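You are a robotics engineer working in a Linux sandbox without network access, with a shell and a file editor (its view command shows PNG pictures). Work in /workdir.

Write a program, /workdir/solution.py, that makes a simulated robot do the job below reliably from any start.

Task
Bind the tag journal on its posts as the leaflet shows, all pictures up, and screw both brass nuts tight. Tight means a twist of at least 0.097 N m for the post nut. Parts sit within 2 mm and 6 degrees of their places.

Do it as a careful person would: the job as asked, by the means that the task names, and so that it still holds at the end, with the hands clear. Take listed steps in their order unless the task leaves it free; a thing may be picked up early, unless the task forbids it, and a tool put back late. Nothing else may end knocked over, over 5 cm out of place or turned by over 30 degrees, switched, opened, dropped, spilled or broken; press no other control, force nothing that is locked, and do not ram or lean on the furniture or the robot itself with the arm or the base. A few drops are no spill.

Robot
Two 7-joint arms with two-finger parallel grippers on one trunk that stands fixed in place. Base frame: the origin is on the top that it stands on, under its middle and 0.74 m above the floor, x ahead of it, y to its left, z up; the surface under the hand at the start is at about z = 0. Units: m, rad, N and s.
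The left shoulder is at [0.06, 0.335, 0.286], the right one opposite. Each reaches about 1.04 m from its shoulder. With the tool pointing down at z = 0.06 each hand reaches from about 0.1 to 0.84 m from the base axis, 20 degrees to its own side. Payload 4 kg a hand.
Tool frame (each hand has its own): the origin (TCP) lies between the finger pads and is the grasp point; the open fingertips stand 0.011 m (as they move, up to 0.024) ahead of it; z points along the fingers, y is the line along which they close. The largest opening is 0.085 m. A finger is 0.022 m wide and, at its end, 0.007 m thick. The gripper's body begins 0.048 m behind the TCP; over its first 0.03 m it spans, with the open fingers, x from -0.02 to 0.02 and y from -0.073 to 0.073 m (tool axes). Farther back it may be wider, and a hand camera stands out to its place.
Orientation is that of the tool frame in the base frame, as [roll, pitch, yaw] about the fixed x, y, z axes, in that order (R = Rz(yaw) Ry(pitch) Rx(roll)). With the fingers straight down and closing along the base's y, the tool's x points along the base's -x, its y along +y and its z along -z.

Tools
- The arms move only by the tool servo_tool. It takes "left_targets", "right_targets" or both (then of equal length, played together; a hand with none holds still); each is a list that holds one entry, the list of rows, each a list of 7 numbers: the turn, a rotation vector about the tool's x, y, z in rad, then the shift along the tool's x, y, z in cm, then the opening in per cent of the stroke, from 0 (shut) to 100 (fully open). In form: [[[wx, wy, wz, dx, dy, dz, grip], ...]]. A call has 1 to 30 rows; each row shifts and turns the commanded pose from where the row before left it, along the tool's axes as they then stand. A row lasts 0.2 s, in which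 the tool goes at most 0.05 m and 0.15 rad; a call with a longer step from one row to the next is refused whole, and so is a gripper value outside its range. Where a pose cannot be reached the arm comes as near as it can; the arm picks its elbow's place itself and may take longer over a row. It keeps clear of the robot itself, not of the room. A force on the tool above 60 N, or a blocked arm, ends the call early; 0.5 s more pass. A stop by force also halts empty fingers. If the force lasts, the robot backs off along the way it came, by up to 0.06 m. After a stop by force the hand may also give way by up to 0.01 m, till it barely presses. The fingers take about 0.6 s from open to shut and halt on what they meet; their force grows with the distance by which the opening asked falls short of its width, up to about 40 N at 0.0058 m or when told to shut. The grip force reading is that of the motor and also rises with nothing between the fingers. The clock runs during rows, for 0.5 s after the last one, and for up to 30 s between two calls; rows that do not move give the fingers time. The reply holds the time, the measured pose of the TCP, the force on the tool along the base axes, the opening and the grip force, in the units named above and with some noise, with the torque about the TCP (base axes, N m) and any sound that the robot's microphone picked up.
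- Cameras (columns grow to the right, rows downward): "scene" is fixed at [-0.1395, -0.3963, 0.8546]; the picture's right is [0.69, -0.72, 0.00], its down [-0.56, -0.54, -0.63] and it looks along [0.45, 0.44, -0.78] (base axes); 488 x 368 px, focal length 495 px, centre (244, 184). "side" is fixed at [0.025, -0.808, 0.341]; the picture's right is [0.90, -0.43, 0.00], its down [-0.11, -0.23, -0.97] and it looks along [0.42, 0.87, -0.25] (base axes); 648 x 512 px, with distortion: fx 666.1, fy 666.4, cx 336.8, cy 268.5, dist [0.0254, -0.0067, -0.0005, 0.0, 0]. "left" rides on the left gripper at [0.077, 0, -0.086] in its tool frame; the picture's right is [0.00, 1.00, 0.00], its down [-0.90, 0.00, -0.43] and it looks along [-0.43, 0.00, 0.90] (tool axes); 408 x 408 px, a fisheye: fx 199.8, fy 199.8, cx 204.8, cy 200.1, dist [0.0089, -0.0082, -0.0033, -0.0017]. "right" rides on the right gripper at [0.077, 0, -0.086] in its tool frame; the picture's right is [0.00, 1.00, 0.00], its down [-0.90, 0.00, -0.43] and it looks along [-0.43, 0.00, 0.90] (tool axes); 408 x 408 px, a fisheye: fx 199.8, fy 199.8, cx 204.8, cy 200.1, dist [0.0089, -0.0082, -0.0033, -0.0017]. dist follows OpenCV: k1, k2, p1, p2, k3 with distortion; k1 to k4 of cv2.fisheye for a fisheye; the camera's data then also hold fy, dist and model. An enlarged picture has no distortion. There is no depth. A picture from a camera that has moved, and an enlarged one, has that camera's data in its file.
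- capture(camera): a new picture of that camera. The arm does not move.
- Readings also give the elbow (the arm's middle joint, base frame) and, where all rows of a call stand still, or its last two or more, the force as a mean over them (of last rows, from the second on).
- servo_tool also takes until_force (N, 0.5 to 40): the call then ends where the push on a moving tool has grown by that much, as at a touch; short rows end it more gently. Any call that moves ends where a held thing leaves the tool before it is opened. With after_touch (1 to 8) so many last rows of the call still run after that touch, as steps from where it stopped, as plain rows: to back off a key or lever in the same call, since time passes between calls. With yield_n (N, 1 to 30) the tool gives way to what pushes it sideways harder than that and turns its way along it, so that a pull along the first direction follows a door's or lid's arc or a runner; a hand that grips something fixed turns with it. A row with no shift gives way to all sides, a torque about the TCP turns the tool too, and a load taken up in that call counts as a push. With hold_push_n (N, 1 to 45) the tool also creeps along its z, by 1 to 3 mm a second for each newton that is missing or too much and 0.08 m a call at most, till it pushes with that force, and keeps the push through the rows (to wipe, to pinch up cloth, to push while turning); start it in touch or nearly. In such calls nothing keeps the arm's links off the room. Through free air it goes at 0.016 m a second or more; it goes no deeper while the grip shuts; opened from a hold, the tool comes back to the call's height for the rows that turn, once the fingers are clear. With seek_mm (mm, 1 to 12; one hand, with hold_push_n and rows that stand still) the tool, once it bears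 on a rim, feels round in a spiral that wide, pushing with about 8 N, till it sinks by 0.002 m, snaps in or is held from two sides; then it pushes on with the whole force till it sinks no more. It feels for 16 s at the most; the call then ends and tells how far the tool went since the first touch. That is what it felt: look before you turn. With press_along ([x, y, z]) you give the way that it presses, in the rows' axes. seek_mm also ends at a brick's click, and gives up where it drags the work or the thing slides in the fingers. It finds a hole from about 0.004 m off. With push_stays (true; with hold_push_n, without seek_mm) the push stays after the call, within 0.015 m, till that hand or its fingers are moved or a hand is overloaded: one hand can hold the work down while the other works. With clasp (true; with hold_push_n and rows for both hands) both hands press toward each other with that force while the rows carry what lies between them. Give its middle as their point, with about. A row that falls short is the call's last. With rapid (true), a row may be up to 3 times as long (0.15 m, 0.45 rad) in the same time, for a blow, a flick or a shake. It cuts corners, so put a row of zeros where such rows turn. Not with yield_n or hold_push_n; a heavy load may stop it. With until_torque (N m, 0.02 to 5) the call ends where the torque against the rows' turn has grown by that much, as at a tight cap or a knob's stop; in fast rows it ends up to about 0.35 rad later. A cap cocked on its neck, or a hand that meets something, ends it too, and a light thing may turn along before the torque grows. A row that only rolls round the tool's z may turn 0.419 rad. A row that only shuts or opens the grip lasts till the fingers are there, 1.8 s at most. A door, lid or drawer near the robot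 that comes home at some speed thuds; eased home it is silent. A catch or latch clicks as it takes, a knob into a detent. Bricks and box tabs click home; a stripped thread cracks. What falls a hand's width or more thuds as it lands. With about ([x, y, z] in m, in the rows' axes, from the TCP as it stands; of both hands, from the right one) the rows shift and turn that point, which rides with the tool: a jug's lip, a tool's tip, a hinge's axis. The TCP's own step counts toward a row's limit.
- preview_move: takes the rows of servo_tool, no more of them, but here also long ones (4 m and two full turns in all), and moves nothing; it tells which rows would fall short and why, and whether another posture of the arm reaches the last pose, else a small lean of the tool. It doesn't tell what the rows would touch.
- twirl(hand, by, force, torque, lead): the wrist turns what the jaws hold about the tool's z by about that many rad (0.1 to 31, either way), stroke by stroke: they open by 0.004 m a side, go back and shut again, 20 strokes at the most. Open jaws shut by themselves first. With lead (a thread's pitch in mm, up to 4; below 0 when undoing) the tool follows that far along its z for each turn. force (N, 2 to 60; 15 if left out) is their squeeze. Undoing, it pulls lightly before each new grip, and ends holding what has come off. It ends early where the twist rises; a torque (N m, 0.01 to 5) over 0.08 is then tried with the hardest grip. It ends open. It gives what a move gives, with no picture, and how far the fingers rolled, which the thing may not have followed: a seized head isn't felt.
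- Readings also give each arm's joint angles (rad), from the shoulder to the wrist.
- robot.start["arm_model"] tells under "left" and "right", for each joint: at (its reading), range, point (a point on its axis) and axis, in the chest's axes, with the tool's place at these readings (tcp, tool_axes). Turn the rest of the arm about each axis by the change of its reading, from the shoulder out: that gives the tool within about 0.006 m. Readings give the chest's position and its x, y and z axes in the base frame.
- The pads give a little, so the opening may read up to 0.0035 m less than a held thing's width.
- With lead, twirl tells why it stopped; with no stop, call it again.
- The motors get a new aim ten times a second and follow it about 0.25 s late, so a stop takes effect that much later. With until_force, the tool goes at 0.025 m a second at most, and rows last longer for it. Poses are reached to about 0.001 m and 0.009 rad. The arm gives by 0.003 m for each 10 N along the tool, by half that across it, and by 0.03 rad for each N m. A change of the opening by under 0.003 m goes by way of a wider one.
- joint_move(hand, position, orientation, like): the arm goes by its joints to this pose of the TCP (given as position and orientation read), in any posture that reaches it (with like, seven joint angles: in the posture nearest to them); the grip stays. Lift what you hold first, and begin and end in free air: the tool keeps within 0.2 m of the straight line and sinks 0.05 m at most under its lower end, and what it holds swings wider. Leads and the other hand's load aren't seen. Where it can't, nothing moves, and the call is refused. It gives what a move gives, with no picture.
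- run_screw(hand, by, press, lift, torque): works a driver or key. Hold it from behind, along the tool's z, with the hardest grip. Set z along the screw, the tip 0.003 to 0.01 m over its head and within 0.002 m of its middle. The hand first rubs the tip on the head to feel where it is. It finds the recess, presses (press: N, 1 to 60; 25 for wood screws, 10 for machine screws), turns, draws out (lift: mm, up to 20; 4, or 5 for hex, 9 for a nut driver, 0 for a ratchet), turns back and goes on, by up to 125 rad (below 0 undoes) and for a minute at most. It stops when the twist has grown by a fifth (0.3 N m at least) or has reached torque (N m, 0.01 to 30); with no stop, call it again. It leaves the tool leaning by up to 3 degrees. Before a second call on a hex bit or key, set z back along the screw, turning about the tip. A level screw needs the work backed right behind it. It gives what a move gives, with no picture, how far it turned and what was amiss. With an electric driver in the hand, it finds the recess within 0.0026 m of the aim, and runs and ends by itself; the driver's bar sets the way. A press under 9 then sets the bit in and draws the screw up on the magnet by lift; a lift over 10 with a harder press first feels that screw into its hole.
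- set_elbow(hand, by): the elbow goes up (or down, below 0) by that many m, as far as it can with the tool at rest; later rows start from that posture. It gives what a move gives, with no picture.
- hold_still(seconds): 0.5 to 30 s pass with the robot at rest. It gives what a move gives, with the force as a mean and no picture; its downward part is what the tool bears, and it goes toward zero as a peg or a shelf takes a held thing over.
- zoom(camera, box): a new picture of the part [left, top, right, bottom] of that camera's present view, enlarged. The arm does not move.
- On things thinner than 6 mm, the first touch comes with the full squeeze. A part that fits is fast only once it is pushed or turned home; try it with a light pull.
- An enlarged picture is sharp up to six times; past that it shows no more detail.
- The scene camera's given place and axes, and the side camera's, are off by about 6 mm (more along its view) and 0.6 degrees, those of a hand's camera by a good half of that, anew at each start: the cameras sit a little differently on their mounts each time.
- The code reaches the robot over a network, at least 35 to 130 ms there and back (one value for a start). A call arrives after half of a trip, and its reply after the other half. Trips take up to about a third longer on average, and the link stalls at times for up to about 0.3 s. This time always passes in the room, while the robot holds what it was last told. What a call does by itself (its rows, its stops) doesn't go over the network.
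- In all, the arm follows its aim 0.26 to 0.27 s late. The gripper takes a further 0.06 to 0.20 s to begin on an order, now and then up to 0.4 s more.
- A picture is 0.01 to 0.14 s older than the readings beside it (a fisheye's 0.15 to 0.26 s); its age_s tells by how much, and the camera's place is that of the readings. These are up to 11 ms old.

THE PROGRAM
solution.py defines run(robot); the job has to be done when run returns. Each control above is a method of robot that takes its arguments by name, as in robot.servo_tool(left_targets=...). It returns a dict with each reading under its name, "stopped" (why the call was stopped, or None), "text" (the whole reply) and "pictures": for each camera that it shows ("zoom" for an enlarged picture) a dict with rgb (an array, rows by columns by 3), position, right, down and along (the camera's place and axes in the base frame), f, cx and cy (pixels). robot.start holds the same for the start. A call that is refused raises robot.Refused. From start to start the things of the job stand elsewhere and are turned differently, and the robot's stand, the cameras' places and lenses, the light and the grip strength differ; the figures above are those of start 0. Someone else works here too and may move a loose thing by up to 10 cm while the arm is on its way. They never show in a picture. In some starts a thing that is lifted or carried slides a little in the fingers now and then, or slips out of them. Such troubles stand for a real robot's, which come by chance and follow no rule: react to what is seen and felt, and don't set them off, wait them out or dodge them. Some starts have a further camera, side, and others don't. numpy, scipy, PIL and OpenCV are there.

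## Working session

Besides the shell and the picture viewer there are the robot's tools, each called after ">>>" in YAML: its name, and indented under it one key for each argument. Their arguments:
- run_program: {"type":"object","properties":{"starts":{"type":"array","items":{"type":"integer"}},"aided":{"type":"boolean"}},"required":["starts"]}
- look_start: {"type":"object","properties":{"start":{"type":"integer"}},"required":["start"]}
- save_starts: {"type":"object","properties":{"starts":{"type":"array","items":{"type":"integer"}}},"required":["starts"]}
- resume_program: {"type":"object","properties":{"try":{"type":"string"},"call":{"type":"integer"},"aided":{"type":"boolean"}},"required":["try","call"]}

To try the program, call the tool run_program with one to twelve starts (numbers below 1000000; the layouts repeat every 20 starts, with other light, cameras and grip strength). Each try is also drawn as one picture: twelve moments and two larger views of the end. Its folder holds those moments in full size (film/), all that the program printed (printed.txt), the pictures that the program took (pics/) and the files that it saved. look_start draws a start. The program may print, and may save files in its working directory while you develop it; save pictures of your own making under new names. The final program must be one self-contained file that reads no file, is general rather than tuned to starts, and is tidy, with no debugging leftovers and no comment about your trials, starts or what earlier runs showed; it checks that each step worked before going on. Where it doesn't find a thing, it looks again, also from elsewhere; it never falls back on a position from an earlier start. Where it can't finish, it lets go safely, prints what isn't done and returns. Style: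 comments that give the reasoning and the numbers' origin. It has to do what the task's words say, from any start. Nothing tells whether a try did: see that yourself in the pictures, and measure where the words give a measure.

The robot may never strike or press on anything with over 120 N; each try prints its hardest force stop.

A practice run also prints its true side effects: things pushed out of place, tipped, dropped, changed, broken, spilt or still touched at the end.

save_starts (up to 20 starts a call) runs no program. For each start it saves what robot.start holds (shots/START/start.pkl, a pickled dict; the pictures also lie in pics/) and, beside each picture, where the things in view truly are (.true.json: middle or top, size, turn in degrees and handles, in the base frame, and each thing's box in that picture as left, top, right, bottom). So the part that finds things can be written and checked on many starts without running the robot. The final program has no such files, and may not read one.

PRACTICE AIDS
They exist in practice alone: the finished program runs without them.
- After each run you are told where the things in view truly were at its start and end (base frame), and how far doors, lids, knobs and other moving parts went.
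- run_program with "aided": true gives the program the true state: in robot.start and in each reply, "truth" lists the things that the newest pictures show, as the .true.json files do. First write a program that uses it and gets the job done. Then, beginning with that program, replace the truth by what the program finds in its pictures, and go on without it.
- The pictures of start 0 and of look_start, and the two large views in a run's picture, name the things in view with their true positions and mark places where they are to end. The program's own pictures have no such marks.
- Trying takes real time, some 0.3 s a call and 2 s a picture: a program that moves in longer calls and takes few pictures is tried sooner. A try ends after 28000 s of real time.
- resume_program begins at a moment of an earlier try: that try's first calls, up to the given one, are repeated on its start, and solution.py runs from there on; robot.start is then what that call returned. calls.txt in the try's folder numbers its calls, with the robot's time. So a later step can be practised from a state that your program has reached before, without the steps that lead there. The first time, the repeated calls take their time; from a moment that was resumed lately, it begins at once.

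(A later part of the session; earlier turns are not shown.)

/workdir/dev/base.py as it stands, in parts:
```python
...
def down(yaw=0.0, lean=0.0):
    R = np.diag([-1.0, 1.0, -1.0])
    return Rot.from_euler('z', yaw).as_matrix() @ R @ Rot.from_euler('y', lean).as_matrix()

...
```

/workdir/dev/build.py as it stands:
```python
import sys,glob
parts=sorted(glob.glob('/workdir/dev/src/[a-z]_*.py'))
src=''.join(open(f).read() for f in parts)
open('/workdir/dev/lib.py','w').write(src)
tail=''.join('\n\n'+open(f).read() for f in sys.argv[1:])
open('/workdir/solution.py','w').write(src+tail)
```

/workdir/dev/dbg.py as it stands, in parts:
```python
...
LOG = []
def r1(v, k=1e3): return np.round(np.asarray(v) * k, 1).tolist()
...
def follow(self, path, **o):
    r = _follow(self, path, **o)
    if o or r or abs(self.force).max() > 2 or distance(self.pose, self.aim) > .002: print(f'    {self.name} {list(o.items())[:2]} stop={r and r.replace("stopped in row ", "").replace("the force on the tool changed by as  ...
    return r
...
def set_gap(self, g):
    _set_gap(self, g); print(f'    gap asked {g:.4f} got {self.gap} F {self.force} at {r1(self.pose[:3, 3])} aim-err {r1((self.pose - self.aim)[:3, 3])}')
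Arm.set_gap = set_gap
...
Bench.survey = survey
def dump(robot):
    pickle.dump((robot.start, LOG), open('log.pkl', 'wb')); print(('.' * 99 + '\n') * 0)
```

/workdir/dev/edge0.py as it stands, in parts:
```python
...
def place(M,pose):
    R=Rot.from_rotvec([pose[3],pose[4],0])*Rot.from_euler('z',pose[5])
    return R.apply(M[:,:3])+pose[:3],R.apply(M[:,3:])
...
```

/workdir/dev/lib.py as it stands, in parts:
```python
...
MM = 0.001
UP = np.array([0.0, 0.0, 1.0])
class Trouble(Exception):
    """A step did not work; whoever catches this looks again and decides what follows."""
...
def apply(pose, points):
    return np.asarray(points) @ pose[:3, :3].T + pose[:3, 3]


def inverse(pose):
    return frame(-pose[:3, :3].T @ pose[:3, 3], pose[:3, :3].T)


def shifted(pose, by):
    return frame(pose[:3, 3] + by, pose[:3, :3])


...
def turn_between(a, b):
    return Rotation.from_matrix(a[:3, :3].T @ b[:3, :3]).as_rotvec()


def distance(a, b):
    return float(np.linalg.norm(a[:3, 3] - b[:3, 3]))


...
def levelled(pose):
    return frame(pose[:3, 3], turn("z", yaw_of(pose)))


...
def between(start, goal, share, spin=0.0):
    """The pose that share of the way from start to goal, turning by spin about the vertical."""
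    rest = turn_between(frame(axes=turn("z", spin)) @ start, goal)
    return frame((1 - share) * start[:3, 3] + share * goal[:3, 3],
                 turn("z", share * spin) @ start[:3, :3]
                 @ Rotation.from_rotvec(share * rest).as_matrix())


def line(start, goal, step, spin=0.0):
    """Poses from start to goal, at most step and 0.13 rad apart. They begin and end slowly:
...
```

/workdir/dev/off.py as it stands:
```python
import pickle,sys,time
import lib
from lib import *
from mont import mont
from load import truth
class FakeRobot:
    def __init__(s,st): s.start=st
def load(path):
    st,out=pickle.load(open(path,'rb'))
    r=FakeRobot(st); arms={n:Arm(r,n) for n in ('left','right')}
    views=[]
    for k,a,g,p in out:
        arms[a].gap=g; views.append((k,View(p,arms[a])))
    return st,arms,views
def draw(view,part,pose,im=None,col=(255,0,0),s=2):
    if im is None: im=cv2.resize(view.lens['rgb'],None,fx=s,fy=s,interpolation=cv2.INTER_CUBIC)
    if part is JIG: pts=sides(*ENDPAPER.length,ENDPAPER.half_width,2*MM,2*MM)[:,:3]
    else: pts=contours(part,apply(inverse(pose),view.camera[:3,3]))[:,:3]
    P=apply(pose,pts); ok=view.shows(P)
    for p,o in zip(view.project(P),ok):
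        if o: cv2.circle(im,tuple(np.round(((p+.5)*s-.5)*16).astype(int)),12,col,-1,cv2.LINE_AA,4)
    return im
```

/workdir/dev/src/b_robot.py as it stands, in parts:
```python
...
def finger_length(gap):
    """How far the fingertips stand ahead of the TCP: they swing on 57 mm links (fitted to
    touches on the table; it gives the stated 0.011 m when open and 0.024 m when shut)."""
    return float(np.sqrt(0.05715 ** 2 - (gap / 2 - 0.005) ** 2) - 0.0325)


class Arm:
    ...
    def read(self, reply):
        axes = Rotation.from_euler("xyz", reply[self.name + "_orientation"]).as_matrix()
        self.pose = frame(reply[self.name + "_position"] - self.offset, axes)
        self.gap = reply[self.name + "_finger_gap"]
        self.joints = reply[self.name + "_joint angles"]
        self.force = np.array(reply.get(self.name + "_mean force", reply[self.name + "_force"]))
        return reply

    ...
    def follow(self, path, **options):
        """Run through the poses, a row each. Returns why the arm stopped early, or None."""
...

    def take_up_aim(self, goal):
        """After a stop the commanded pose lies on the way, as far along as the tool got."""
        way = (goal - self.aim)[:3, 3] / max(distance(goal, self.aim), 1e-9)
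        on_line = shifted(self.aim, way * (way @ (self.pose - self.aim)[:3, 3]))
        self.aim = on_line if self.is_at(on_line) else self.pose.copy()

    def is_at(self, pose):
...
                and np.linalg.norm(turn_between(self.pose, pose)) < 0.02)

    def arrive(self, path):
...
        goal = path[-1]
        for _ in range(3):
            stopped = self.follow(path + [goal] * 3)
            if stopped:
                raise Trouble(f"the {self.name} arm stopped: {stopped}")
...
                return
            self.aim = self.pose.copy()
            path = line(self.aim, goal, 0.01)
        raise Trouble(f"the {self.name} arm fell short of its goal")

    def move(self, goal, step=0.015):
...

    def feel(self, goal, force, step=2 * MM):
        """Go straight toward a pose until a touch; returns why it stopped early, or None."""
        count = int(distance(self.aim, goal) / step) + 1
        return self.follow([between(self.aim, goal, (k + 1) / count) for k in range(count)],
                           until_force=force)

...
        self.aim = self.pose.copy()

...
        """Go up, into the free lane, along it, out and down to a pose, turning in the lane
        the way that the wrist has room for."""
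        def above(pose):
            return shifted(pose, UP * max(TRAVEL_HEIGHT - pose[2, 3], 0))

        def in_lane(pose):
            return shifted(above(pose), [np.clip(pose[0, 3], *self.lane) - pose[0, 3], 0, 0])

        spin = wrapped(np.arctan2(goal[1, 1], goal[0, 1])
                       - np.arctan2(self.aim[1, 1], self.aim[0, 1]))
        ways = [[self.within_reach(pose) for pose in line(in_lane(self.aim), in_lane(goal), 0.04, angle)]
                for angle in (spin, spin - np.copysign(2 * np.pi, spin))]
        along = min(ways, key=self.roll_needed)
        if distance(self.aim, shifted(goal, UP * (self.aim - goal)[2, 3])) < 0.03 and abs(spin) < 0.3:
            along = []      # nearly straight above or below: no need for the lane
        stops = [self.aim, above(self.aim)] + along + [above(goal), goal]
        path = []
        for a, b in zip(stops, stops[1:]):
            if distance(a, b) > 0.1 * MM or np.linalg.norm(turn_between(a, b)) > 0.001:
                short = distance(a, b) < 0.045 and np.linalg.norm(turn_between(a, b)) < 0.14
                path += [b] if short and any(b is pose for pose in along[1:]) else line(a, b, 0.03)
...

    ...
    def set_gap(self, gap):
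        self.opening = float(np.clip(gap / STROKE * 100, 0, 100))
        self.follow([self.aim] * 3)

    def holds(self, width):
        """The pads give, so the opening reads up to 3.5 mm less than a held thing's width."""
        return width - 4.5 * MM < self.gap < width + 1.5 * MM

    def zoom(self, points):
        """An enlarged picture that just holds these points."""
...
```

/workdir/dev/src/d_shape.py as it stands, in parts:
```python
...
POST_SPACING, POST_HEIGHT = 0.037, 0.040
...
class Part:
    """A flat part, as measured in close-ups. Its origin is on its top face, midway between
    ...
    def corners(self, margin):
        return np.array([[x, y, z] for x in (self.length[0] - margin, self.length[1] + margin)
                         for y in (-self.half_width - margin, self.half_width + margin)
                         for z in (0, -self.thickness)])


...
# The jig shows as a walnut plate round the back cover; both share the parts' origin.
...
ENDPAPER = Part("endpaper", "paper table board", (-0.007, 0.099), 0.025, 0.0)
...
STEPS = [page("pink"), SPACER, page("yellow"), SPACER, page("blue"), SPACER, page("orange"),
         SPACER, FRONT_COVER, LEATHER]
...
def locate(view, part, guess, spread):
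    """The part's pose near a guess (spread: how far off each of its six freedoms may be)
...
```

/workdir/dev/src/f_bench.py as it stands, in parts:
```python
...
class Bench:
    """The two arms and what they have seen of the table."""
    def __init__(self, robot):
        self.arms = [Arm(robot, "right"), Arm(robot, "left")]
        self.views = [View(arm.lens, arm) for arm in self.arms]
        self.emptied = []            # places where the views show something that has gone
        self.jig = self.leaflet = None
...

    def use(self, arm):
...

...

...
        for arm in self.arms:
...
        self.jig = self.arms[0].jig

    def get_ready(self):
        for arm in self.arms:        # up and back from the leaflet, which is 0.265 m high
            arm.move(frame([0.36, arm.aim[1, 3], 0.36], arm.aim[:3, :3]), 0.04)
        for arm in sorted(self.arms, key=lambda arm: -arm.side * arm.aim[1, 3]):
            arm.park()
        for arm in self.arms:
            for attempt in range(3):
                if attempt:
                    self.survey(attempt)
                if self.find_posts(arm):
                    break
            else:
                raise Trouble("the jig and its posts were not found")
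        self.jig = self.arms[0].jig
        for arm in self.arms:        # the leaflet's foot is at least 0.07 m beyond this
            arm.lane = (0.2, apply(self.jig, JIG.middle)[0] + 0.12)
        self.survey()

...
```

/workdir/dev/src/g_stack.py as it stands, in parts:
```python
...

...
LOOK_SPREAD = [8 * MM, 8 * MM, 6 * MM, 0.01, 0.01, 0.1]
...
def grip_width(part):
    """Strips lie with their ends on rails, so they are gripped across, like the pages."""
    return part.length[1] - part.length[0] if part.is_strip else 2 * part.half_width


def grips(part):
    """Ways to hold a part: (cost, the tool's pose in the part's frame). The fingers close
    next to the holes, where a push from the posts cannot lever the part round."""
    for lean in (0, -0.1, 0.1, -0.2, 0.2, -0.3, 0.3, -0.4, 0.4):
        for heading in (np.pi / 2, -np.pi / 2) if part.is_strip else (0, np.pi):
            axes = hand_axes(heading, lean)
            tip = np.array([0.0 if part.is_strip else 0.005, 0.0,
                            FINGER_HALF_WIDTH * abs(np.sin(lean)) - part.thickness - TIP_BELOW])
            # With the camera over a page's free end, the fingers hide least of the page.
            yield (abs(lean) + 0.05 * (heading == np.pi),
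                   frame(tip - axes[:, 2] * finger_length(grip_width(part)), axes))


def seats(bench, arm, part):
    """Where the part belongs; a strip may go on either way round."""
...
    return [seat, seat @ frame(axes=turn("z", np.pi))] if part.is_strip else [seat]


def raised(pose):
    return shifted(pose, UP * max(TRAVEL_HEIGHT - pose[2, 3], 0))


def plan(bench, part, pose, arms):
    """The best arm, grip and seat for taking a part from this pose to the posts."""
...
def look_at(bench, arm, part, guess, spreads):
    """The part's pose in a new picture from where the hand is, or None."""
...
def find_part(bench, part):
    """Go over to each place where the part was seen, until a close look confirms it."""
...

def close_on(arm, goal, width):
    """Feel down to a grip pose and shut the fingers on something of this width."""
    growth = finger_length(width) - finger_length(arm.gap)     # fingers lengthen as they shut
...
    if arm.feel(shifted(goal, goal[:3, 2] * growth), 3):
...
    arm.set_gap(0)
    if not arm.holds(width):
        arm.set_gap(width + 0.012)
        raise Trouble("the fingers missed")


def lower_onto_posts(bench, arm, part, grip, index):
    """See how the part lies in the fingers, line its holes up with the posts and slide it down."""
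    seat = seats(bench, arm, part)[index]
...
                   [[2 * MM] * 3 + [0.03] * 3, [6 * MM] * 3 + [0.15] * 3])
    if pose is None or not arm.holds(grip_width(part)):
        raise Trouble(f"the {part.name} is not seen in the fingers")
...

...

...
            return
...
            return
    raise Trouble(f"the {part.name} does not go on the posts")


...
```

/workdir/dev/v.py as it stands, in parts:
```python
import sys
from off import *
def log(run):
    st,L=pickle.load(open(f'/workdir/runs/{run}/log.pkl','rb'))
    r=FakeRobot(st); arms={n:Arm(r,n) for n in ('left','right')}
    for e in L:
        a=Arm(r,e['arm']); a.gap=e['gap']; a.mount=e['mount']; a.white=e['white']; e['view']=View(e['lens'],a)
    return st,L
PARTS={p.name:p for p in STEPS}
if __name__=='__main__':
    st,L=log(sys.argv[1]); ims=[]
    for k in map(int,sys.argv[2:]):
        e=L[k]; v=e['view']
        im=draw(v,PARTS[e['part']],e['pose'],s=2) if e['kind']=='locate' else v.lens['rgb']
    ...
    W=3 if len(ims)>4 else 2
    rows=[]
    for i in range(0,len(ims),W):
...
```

View /workdir/dev/v1.png

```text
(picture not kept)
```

```bash
cd /workdir/dev; python3 - <<'E'
p='src/b_robot.py'; s=open(p).read()
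a=s.index('    def take_up_aim'); b=s.index('    def feel(')
s=s[:a]+'''    def take_up_aim(self, goal):
        """After a stop the commanded pose lies on the way, as far along as the tool got."""
        way = (goal - self.aim)[:3, 3] / max(distance(goal, self.aim), 1e-9)
        on_line = shifted(self.aim, way * (way @ (self.pose - self.aim)[:3, 3]))
        self.aim = on_line if self.is_at(on_line) else self.pose.copy()

    def is_at(self, pose):
        return (distance(self.pose, pose) < 2.5 * MM
                and np.linalg.norm(turn_between(self.pose, pose)) < 0.02)

    def arrive(self, path):
        """Follow a path through free air and rest, so that a picture, which is 0.2 s old,
        agrees with the camera's place."""
        goal = path[-1]
        for _ in range(3):
            stopped = self.follow(path + [goal] * 3)
            if stopped:
                raise Trouble(f"the {self.name} arm stopped: {stopped}")
            if self.is_at(goal):
                # The commanded pose cannot be read, and the joints move in steps worth up
                # to 1 mm, so each rest corrects only a share of the estimate.
                self.aim = between(self.aim, self.pose, 0.25)
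                return
            self.aim = self.pose.copy()
            path = line(self.aim, goal, 0.01)
        raise Trouble(f"the {self.name} arm fell short of its goal")

    def move(self, goal, step=0.015):
        self.arrive(line(self.aim, goal, step))

'''+s[b:]
s=s.replace('''    def travel(self, goal, tolerance=2 * MM):''','''    def seek(self, width):
        """Bear down and feel round in a spiral until what is held sinks, then press it home."""
        self.follow([self.aim] * 3, hold_push_n=5, seek_mm=width / MM,
                    press_along=list(map(float, -self.aim[2, :3])))
        self.aim = self.pose.copy()

    def travel(self, goal):''')
s=s.replace("self.arrive(path + [goal], tolerance)","self.arrive(path + [goal])")
open(p,'w').write(s)

p='src/d_shape.py'; s=open(p).read()
s=s.replace('''JIG = Part("binding jig", "walnut", (-0.039, 0.131), 0.058, 0.029, (-0.014, 0.106, 0.032))''','''JIG = Part("binding jig", "walnut", (-0.038, 0.130), 0.057, 0.029, (-0.014, 0.106, 0.032))''')
open(p,'w').write(s)

p='src/f_bench.py'; s=open(p).read()
s=s.replace('''        self.stack = 0.0             # the height of what lies on the back cover
''','''        self.stack = []              # the parts that lie on the back cover
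''')
s=s.replace('''    def get_ready(self):''','''    def top(self, arm, count=None):
        """The pose of the stack's top face, or of the face of its lowest so many parts."""
        return shifted(arm.jig, UP * sum(part.thickness for part in self.stack[:count]))

    def shift_posts(self, was, now):
        """The cover has play in the jig and the jig can slide: follow a part on the posts."""
        change = levelled(now) @ inverse(was)
        change[2, 3] = 0
        for arm in self.arms:
            arm.jig = change @ arm.jig
        self.jig = self.arms[0].jig

    def get_ready(self):''')
open(p,'w').write(s)

p='src/g_stack.py'; s=open(p).read()
s=s.replace("TIP_BELOW = 1 * MM       # the fingertips reach this far under a part, so the pads cover its edge","TIP_BELOW = 2.5 * MM     # the fingertips reach this far under a part, so the pads cover its edge")
s=s.replace("0.0 if part.is_strip else 0.012","0.0 if part.is_strip else 0.005")
s=s.replace("seat = shifted(arm.jig, UP * (bench.stack + part.thickness))","seat = shifted(bench.top(arm), UP * part.thickness)")
a=s.index('def close_on')
s=s[:a]+'''def close_on(arm, goal, width):
    """Feel down to a grip pose and shut the fingers on something of this width."""
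    growth = finger_length(width) - finger_length(arm.gap)     # fingers lengthen as they shut
    arm.move(shifted(goal, UP * 0.012), 0.025)
    if arm.feel(shifted(goal, goal[:3, 2] * growth), 3):
        goal = shifted(arm.aim, -goal[:3, 2] * growth)         # they are to brush the surface
    arm.follow([goal] * 2)
    arm.set_gap(0)
    if not arm.holds(width):
        arm.set_gap(width + 0.012)
        raise Trouble("the fingers missed")


def lower_onto_posts(bench, arm, part, grip, index):
    """See how the part lies in the fingers, line its holes up with the posts and slide it down."""
    seat = seats(bench, arm, part)[index]
    over = shifted(seat, UP * (arm.jig[2, 3] + POST_HEIGHT + 0.014 - seat[2, 3]))
    arm.travel(over @ grip)
    pose = look_at(bench, arm, part, arm.pose @ inverse(grip),
                   [[2 * MM] * 3 + [0.03] * 3, [6 * MM] * 3 + [0.15] * 3])
    if pose is None or not arm.holds(grip_width(part)):
        raise Trouble(f"the {part.name} is not seen in the fingers")
    grip = inverse(pose) @ arm.pose
    arm.move(over @ grip)

    def height():
        return (arm.pose @ inverse(grip) - seat)[2, 3]

    # A part can catch on the posts' tips, and on the shoulder where their thread ends.
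    for _ in range(5):
        arm.feel(shifted(arm.aim, -UP * (height() + MM)), 4)
        if height() < TIP_BELOW + 2 * MM:
            return
        arm.seek(3 * MM)
        if height() < TIP_BELOW + 2 * MM:
            return
    raise Trouble(f"the {part.name} does not go on the posts")


def check_stack(bench, arm):
    """See that the last part lies flat at its height, and where the posts stand now."""
    part = bench.stack[-1]
    count = len(bench.stack) - part.is_strip        # a strip is too short to give the turn
    marker, was = bench.stack[count - 1], bench.top(arm, count)
    view = arm.zoom(apply(was, marker.corners(0.008)))
    now, agreement = locate(view, marker, was, [2 * MM, 2 * MM, 0.5 * MM, 0.005, 0.005, 0.03])
    if agreement > 0.5:
        bench.shift_posts(was, now)
    pose = look_at(bench, arm, part, bench.top(arm), [[1.5 * MM] * 3 + [0.03] * 3])
    return pose is not None and distance(pose, bench.top(arm)) < 3 * MM


def stack_part(bench, part):
    arm, pose = find_part(bench, part)
    arm, grip, index = plan(bench, part, pose, [arm])
    arm.travel(raised(pose @ grip))
    close_on(arm, pose @ grip, grip_width(part))
    lower_onto_posts(bench, arm, part, grip, index)
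    arm.set_gap(grip_width(part) + 0.010)
    arm.move(raised(arm.aim))
    bench.stack.append(part)
    if not check_stack(bench, arm):
        bench.stack.pop()
        raise Trouble(f"the {part.name} does not lie on the stack")


'''
open(p,'w').write(s)

p='dbg.py'; s=open(p).read()
s=s.replace("""    if o or r or abs(self.force).max() > 2: print(f'    {self.name} {o} stop={r} at""","""    if o or r or abs(self.force).max() > 2 or distance(self.pose, self.aim) > .002: print(f'    {self.name} {list(o.items())[:2]} stop={r and r.replace("stopped in row ", "").replace("the force on the tool changed by as much as was asked", "TOUCH").split("; the commanded")[0]} at""")
s=s.replace("print(f'    gap asked {g:.4f} got {self.gap} F {self.force}')","print(f'    gap asked {g:.4f} got {self.gap} F {self.force} at {r1(self.pose[:3, 3])} aim-err {r1((self.pose - self.aim)[:3, 3])}')")
s=s.replace("def dump(robot): pickle.dump((robot.start, LOG), open('log.pkl', 'wb'))","def dump(robot):\n    pickle.dump((robot.start, LOG), open('log.pkl', 'wb')); print(('.' * 99 + '\\n') * 0)")
open(p,'w').write(s)
E
cat > t_stack.py <<'E'
def run(robot):
    bench = Bench(robot)
    try:
        bench.get_ready()
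        for part in STEPS:
            print(part.name); stack_part(bench, part)
    except Trouble as t: print('TROUBLE', t)
    finally:
        dump(robot)
E
python3 build.py dbg.py t_stack.py
```

```text
(no output)
```

>>> run_program:
  starts: [0,3]

```text
start 0: the program ran to its end; ended at 144 s after 55 calls; force stops 0; side effects: none; picture: runs/019_start0/film.png
truly, at the start (base frame, m): page block middle [0.268, 0.195, 0.019], turned -89.0 degrees; spacer strip middle [0.268, -0.15, 0.018], turned -90.0 degrees; page block middle [0.388, 0.342, 0.019], turned -89.0 degrees; spacer strip middle [0.268, -0.196, 0.018], turned -90.0 degrees; page block middle [0.264, 0.338, 0.019], turned -89.0 degrees; spacer strip middle [0.268, -0.242, 0.018], turned -90.0 degrees; page block middle [0.392, 0.198, 0.019], turned -89.0 degrees; spacer strip middle [0.267, -0.288, 0.018], turned -90.0 degrees; front cover middle [0.39, -0.197, 0.018], turned -90.0 degrees; leather strip middle [0.267, -0.334, 0.018], turned -90.0 degrees; post nut middle [0.104, -0.124, 0.007], turned -103.0 degrees; post nut middle [0.211, -0.244, 0.015], turned 148.0 degrees; leaflet middle [0.599, 0.039, 0.133], turned -91.0 degrees; spacer board middle [0.328, -0.242, 0.008], turned -90.0 degrees; back cover middle [0.295, -0.005, 0.048], turned -90.0 degrees; page board middle [0.328, 0.269, 0.008], turned -89.0 degrees
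truly, at the end (base frame, m): page block middle [0.265, 0.213, 0.019], turned -91.0 degrees; spacer strip middle [0.268, -0.15, 0.018], turned -90.0 degrees; page block middle [0.388, 0.342, 0.019], turned -89.0 degrees; spacer strip middle [0.268, -0.196, 0.018], turned -90.0 degrees; page block middle [0.264, 0.338, 0.019], turned -89.0 degrees; spacer strip middle [0.268, -0.242, 0.018], turned -90.0 degrees; page block middle [0.392, 0.198, 0.019], turned -89.0 degrees; spacer strip middle [0.267, -0.288, 0.018], turned -90.0 degrees; front cover middle [0.39, -0.197, 0.018], turned -90.0 degrees; leather strip middle [0.267, -0.334, 0.018], turned -90.0 degrees; post nut middle [0.104, -0.124, 0.007], turned -103.0 degrees; post nut middle [0.211, -0.244, 0.015], turned 148.0 degrees; page board middle [0.328, 0.269, 0.008], turned -89.0 degrees; back cover middle [0.295, -0.005, 0.048], turned -90.0 degrees; binding jig middle [0.295, -0.005, 0.014], turned -90.0 degrees; leaflet middle [0.599, 0.039, 0.133], turned -91.0 degrees
calibrate right 5 0.96 [0.3, -0.1, -3.1, -0.1, -8.8, -0.3] [294.2, -51.1, 29.8] rpy [0.0, 0.0, 89.6]
calibrate left 5 0.98 [0.1, -5.9, 4.6, -5.4, -2.3, -0.0] [295.5, -51.2, 27.8] rpy [0.0, 0.0, 89.9]
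survey () leaflet [501.2, 37.6, -0.0] rpy [-0.0, 0.0, -0.5]
pink page block
    right [] stop=None at [269.6, 240.7, 116.1] aim-err [1.5, -0.2, -1.9] goal [268.1, 240.9, 118.0] F [0.31 0.15 0.06] gap 0.066
  locate#10 right pink page block q=0.99 [265.7, 243.8, 19.9] rpy [-0.2, -0.0, -89.0] | d [2.0, -2.5, 0.9] rpy [-0.2, -0.0, 1.0]
    right [('until_force', 3)] stop=None at [266.0, 239.5, 30.0] aim-err [0.2, 0.7, -0.7] goal [265.8, 238.8, 30.7] F [-0.6  0.4 -1.2] gap 0.066
    gap asked 0.0000 got 0.0538 F [ 0.06 -0.02  0.09] at [266.0, 239.1, 33.3] aim-err [0.2, 0.3, -0.4]
    right [] stop=15 (right hand): the held thing left the tool at [275.7, 180.0, 118.0] aim-err [0.0, 0.0, 0.0] goal [294.8, 35.9, 97.6] F [0.1 0.  0.2] gap 0.0002
TROUBLE the right arm stopped: stopped in row 15 (right hand): the held thing left the tool; the commanded pose is now the measured one

start 3: the program ran to its end; ended at 363 s after 123 calls; force stops 0; side effects: tj yellow is still touched; tj spacer is still touched; picture: runs/019_start3/film.png
truly, at the start (base frame, m): page block middle [0.221, 0.406, 0.019], turned -88.0 degrees; spacer strip middle [0.218, 0.044, 0.018], turned -93.0 degrees; page block middle [0.339, 0.555, 0.019], turned -88.0 degrees; spacer strip middle [0.216, -0.002, 0.018], turned -93.0 degrees; page block middle [0.215, 0.55, 0.019], turned -88.0 degrees; spacer strip middle [0.214, -0.048, 0.018], turned -93.0 degrees; page block middle [0.345, 0.411, 0.019], turned -88.0 degrees; spacer strip middle [0.212, -0.094, 0.018], turned -93.0 degrees; front cover middle [0.338, -0.009, 0.018], turned -93.0 degrees; leather strip middle [0.21, -0.14, 0.018], turned -93.0 degrees; post nut middle [0.412, 0.251, 0.007], turned -124.0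 degrees; post nut middle [0.327, -0.227, 0.01], turned -11.0 degrees; spacer board middle [0.274, -0.051, 0.008], turned -93.0 degrees; page board middle [0.28, 0.481, 0.008], turned -88.0 degrees; back cover middle [0.245, 0.195, 0.048], turned -90.0 degrees; leaflet middle [0.553, 0.305, 0.133], turned -91.0 degrees
truly, at the end (base frame, m): page block middle [0.237, 0.181, 0.032], turned -86.0 degrees; spacer strip middle [0.218, 0.044, 0.018], turned -93.0 degrees; page block middle [0.238, 0.181, 0.039], turned -86.0 degrees; spacer strip middle [0.216, -0.002, 0.018], turned -93.0 degrees; page block middle [0.215, 0.55, 0.019], turned -88.0 degrees; spacer strip middle [0.233, 0.23, 0.048], turned -87.0 degrees; page block middle [0.345, 0.411, 0.019], turned -88.0 degrees; spacer strip middle [0.234, 0.23, 0.034], turned -86.0 degrees; front cover middle [0.338, -0.009, 0.018], turned -93.0 degrees; leather strip middle [0.21, -0.14, 0.018], turned -93.0 degrees; post nut middle [0.412, 0.251, 0.007], turned -124.0 degrees; post nut middle [0.327, -0.227, 0.01], turned -11.0 degrees; back cover middle [0.237, 0.184, 0.047], turned -86.0 degrees; binding jig middle [0.238, 0.184, 0.014], turned -86.0 degrees; page board middle [0.28, 0.481, 0.008], turned -88.0 degrees; spacer board middle [0.274, -0.051, 0.008], turned -93.0 degrees
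9, 0.0] rpy [-0.0, -0.0, -0.0]
  locate#22 left yellow page block q=0.86 [244.0, 241.7, 40.0] rpy [-0.1, -0.2, -91.4] | d [0.0, 0.0, 0.0] rpy [-0.1, -0.2, 0.0]
spacer strip
  locate#23 right spacer strip q=0.82 [212.3, -48.2, 15.5] rpy [3.6, 0.1, 85.6] | d [-4.9, 5.0, -3.5] rpy [3.6, 0.1, -4.4]
    right [('until_force', 3)] stop=None at [212.8, -48.4, 34.6] aim-err [-0.6, -0.2, 0.5] goal [213.5, -48.3, 34.1] F [ 0.6  0.3 -0.6] gap 0.0258
    gap asked 0.0000 got 0.0138 F [-0.08 -0.28  0.07] at [212.9, -48.3, 34.8] aim-err [-0.6, -0.1, 0.2]
  locate#24 right spacer strip q=0.84 [245.9, 241.5, 86.1] rpy [-2.6, -0.5, 86.4] | d [0.9, -1.8, 3.5] rpy [-3.1, -0.4, -1.4]
    right [('until_force', 4)] stop=14 (right hand): TOUCH at [243.3, 239.7, 78.3] aim-err [-0.6, -0.0, 0.0] goal [243.9, 239.7, 58.2] F [-0.6 -0.7  1.2] gap 0.0138
    right [('hold_push_n', 5), ('seek_mm', 3.0)] stop=3 (right hand): it sank and bears again, or is held from two sides at [243.9, 239.6, 65.1] aim-err [0.0, 0.0, 0.0] goal [243.9, 239.7, 78.3] F [-0.35  0.15  2.6 ] gap 0.0138
    right [('until_force', 4)] stop=3 (right hand): TOUCH at [243.9, 239.7, 65.1] aim-err [0.0, 0.1, 0.0] goal [243.9, 239.6, 57.9] F [0.5 0.7 0.8] gap 0.0138
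    right [('hold_push_n', 5), ('seek_mm', 3.0)] stop=None at [241.5, 236.6, 65.0] aim-err [-2.4, -3.0, -0.1] goal [243.9, 239.6, 65.1] F [-0.56  0.17  4.7 ] gap 0.0138
    right [('until_force', 4)] stop=4 (right hand): TOUCH at [241.6, 236.5, 65.1] aim-err [0.1, -0.1, 0.0] goal [241.5, 236.6, 57.9] F [-2.   1.7  0.5] gap 0.0138
    right [('hold_push_n', 5), ('seek_mm', 3.0)] stop=None at [239.5, 233.8, 64.8] aim-err [-2.0, -2.8, -0.3] goal [241.5, 236.6, 65.1] F [-0.08 -0.3   4.93] gap 0.0138
    right [('until_force', 4)] stop=2 (right hand): TOUCH at [240.4, 233.7, 64.9] aim-err [0.9, -0.1, 0.0] goal [239.5, 233.8, 57.9] F [-2.2 -1.3  1.1] gap 0.0138
    right [('hold_push_n', 5), ('seek_mm', 3.0)] stop=3 (right hand): it sank and bears again, or is held from two sides at [236.0, 235.9, 64.8] aim-err [0.0, 0.0, 0.0] goal [239.5, 233.8, 64.9] F [-0.26 -0.65  5.  ] gap 0.0138
    right [('until_force', 4)] stop=3 (right hand): TOUCH at [235.3, 236.6, 65.0] aim-err [-0.7, 0.7, 0.0] goal [236.0, 235.9, 57.9] F [-0.5 -0.4 -0.1] gap 0.0138
    right [('hold_push_n', 5), ('seek_mm', 3.0)] stop=None at [232.5, 229.8, 64.9] aim-err [-3.5, -6.1, -0.1] goal [236.0, 235.9, 65.0] F [ 0.16 -0.68  4.53] gap 0.0138
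TROUBLE the spacer strip does not go on the posts
```

```bash
cd /workdir/dev; cut -c1-200 ../runs/019_start3/printed.txt | head -42; python3 v.py 019_start3 14 15 17 20 23 24
```

```text
calibrate right 5 0.98 [2.3, -1.5, 1.0, -2.7, -15.4, 18.6] [243.7, 148.4, 29.2] rpy [0.0, 0.0, 88.6]
calibrate left 4 0.99 [3.2, 2.5, -1.2, 6.3, -11.2, 17.2] [243.5, 149.5, 29.0] rpy [0.0, 0.0, 89.0]
survey () leaflet [452.4, 308.3, 0.0] rpy [-0.0, 0.0, -2.6]
pink page block
  locate#10 right pink page block q=0.39 [218.6, 420.1, 20.4] rpy [-0.0, 0.0, -89.0] | d [2.3, -3.8, 1.4] rpy [-0.0, 0.0, 1.0]
  locate#11 right pink page block q=0.98 [218.0, 455.6, 20.0] rpy [-1.5, -0.1, -89.0] | d [-33.2, -4.4, 1.0] rpy [-1.5, -0.1, 1.0]
    right [('until_force', 3)] stop=None at [218.8, 444.4, 33.9] aim-err [0.2, 0.4, 0.3] goal [218.6, 444.0, 33.6] F [-0.4 -0.5  0.4] gap 0.0662
    gap asked 0.0000 got 0.0543 F [0.03 0.05 0.07] at [218.7, 442.5, 36.7] aim-err [0.0, -0.3, 0.3]
  locate#12 right pink page block q=0.67 [244.6, 240.6, 83.2] rpy [0.8, 0.2, -90.7] | d [1.0, -1.0, -0.2] rpy [0.9, 0.3, 0.6]
    right [('until_force', 4)] stop=13 (right hand): TOUCH at [246.3, 229.2, 80.7] aim-err [-0.6, 0.5, 0.0] goal [246.9, 228.6, 49.2] F [0.  0.3 0.7] gap 0.0543
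    right [('hold_push_n', 5), ('seek_mm', 3.0)] stop=3 (right hand): it sank and bears again, or is held from two sides at [243.3, 229.3, 52.3] aim-err [0.0, 0.0, 0.0] goal [246.9, 228.6, 80.7] F [-0
    gap asked 0.0640 got 0.0639 F [ 0.03 -0.08 -0.07] at [243.3, 229.3, 52.3] aim-err [0.0, 0.0, 0.0]
  locate#13 right pink page block q=0.91 [242.3, 241.1, 33.3] rpy [-0.9, 0.0, -91.6] | d [-0.6, -3.7, 0.1] rpy [-0.9, 0.0, -0.2]
  locate#14 right pink page block q=0.90 [242.4, 241.2, 33.6] rpy [-0.9, 0.1, -91.6] | d [-0.1, 0.1, 0.4] rpy [-0.9, 0.1, 0.0]
spacer strip
  locate#15 right spacer strip q=0.80 [212.1, -94.0, 21.0] rpy [-1.3, -0.1, 86.2] | d [-4.6, 1.2, 2.0] rpy [-1.3, -0.1, -3.8]
    right [('until_force', 3)] stop=None at [211.1, -93.6, 39.1] aim-err [-0.5, 0.4, -0.4] goal [211.6, -94.0, 39.6] F [0.6 0.5 0.7] gap 0.0258
    gap asked 0.0000 got 0.0137 F [ 0.16 -0.03  0.45] at [211.2, -93.4, 39.4] aim-err [-0.4, 0.6, -0.6]
  locate#16 right spacer strip q=0.87 [242.6, 242.4, 81.6] rpy [1.7, -0.7, 86.3] | d [0.9, 0.0, -1.4] rpy [1.7, -0.6, -1.8]
    right [('until_force', 4)] stop=8 (right hand): TOUCH at [241.5, 240.4, 92.0] aim-err [-0.3, -0.1, 0.0] goal [241.8, 240.4, 56.0] F [ 0.7 -0.3  0.5] gap 0.0137
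    right [('hold_push_n', 5), ('seek_mm', 3.0)] stop=3 (right hand): it sank and bears again, or is held from two sides at [243.7, 240.5, 58.0] aim-err [0.0, 0.0, 0.0] goal [241.8, 240.4, 92.0] F [ 0
    gap asked 0.0240 got 0.024 F [-0.03 -0.18  0.3 ] at [243.7, 240.5, 57.9] aim-err [0.0, 0.0, -0.1]
  locate#17 right pink page block q=0.73 [244.0, 240.8, 33.2] rpy [0.2, -0.1, -91.9] | d [0.2, 1.7, -0.0] rpy [0.2, -0.1, -0.2]
  locate#18 right spacer strip q=0.81 [243.2, 241.1, 33.7] rpy [-0.4, 0.2, -91.4] | d [-0.3, -0.8, -2.5] rpy [-0.4, 0.2, 0.5]
yellow page block
  locate#19 left yellow page block q=0.99 [336.6, 605.4, 19.9] rpy [0.0, -0.1, -88.7] | d [2.3, -3.7, 0.9] rpy [0.0, -0.1, 1.3]
    left [('until_force', 3)] stop=None at [337.2, 596.5, 32.3] aim-err [0.5, -0.5, -0.2] goal [336.8, 597.0, 32.5] F [-0.2  0.3 -0.2] gap 0.0665
    gap asked 0.0000 got 0.0541 F [0.08 0.03 0.14] at [337.3, 596.2, 35.5] aim-err [0.6, -0.2, -0.0]
  locate#20 left yellow page block q=0.78 [244.1, 240.9, 82.9] rpy [0.2, -0.8, -92.8] | d [1.0, 0.5, 0.1] rpy [0.0, -0.6, -1.2]
    left [('until_force', 4)] stop=12 (left hand): TOUCH at [242.9, 233.5, 79.3] aim-err [0.3, -0.1, 0.0] goal [242.6, 233.5, 54.5] F [-0.3  0.  -0.3] gap 0.0541
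    left [('hold_push_n', 5), ('seek_mm', 3.0)] stop=3 (left hand): it sank and bears again, or is held from two sides at [243.4, 233.4, 54.8] aim-err [0.0, 0.0, 0.0] goal [242.6, 233.5, 79.3] F [0.15
    gap asked 0.0640 got 0.0639 F [-0.08  0.01  0.18] at [243.4, 233.5, 54.8] aim-err [0.0, 0.1, 0.0]
  locate#21 left yellow page block q=0.89 [244.0, 241.7, 40.0] rpy [-0.0, -0.0, -91.4] | d [0.2, 0.9, 0.0] rpy [-0.0, -0.0, -0.0]
  locate#22 left yellow page block q=0.86 [244.0, 241.7, 40.0] rpy [-0.1, -0.2, -91.4] | d [0.0, 0.0, 0.0] rpy [-0.1, -0.2, 0.0]
spacer strip
  locate#23 right spacer strip q=0.82 [212.3, -48.2, 15.5] rpy [3.6, 0.1, 85.6] | d [-4.9, 5.0, -3.5] rpy [3.6, 0.1, -4.4]
    right [('until_force', 3)] stop=None at [212.8, -48.4, 34.6] aim-err [-0.6, -0.2, 0.5] goal [213.5, -48.3, 34.1] F [ 0.6  0.3 -0.6] gap 0.0258
    gap asked 0.0000 got 0.0138 F [-0.08 -0.28  0.07] at [212.9, -48.3, 34.8] aim-err [-0.6, -0.1, 0.2]
  locate#24 right spacer strip q=0.84 [245.9, 241.5, 86.1] rpy [-2.6, -0.5, 86.4] | d [0.9, -1.8, 3.5] rpy [-3.1, -0.4, -1.4]
    right [('until_force', 4)] stop=14 (right hand): TOUCH at [243.3, 239.7, 78.3] aim-err [-0.6, -0.0, 0.0] goal [243.9, 239.7, 58.2] F [-0.6 -0.7  1.2] gap 0.0138
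    right [('hold_push_n', 5), ('seek_mm', 3.0)] stop=3 (right hand): it sank and bears again, or is held from two sides at [243.9, 239.6, 65.1] aim-err [0.0, 0.0, 0.0] goal [243.9, 239.7, 78.3] F [-0
    right [('until_force', 4)] stop=3 (right hand): TOUCH at [243.9, 239.7, 65.1] aim-err [0.0, 0.1, 0.0] goal [243.9, 239.6, 57.9] F [0.5 0.7 0.8] gap 0.0138
```

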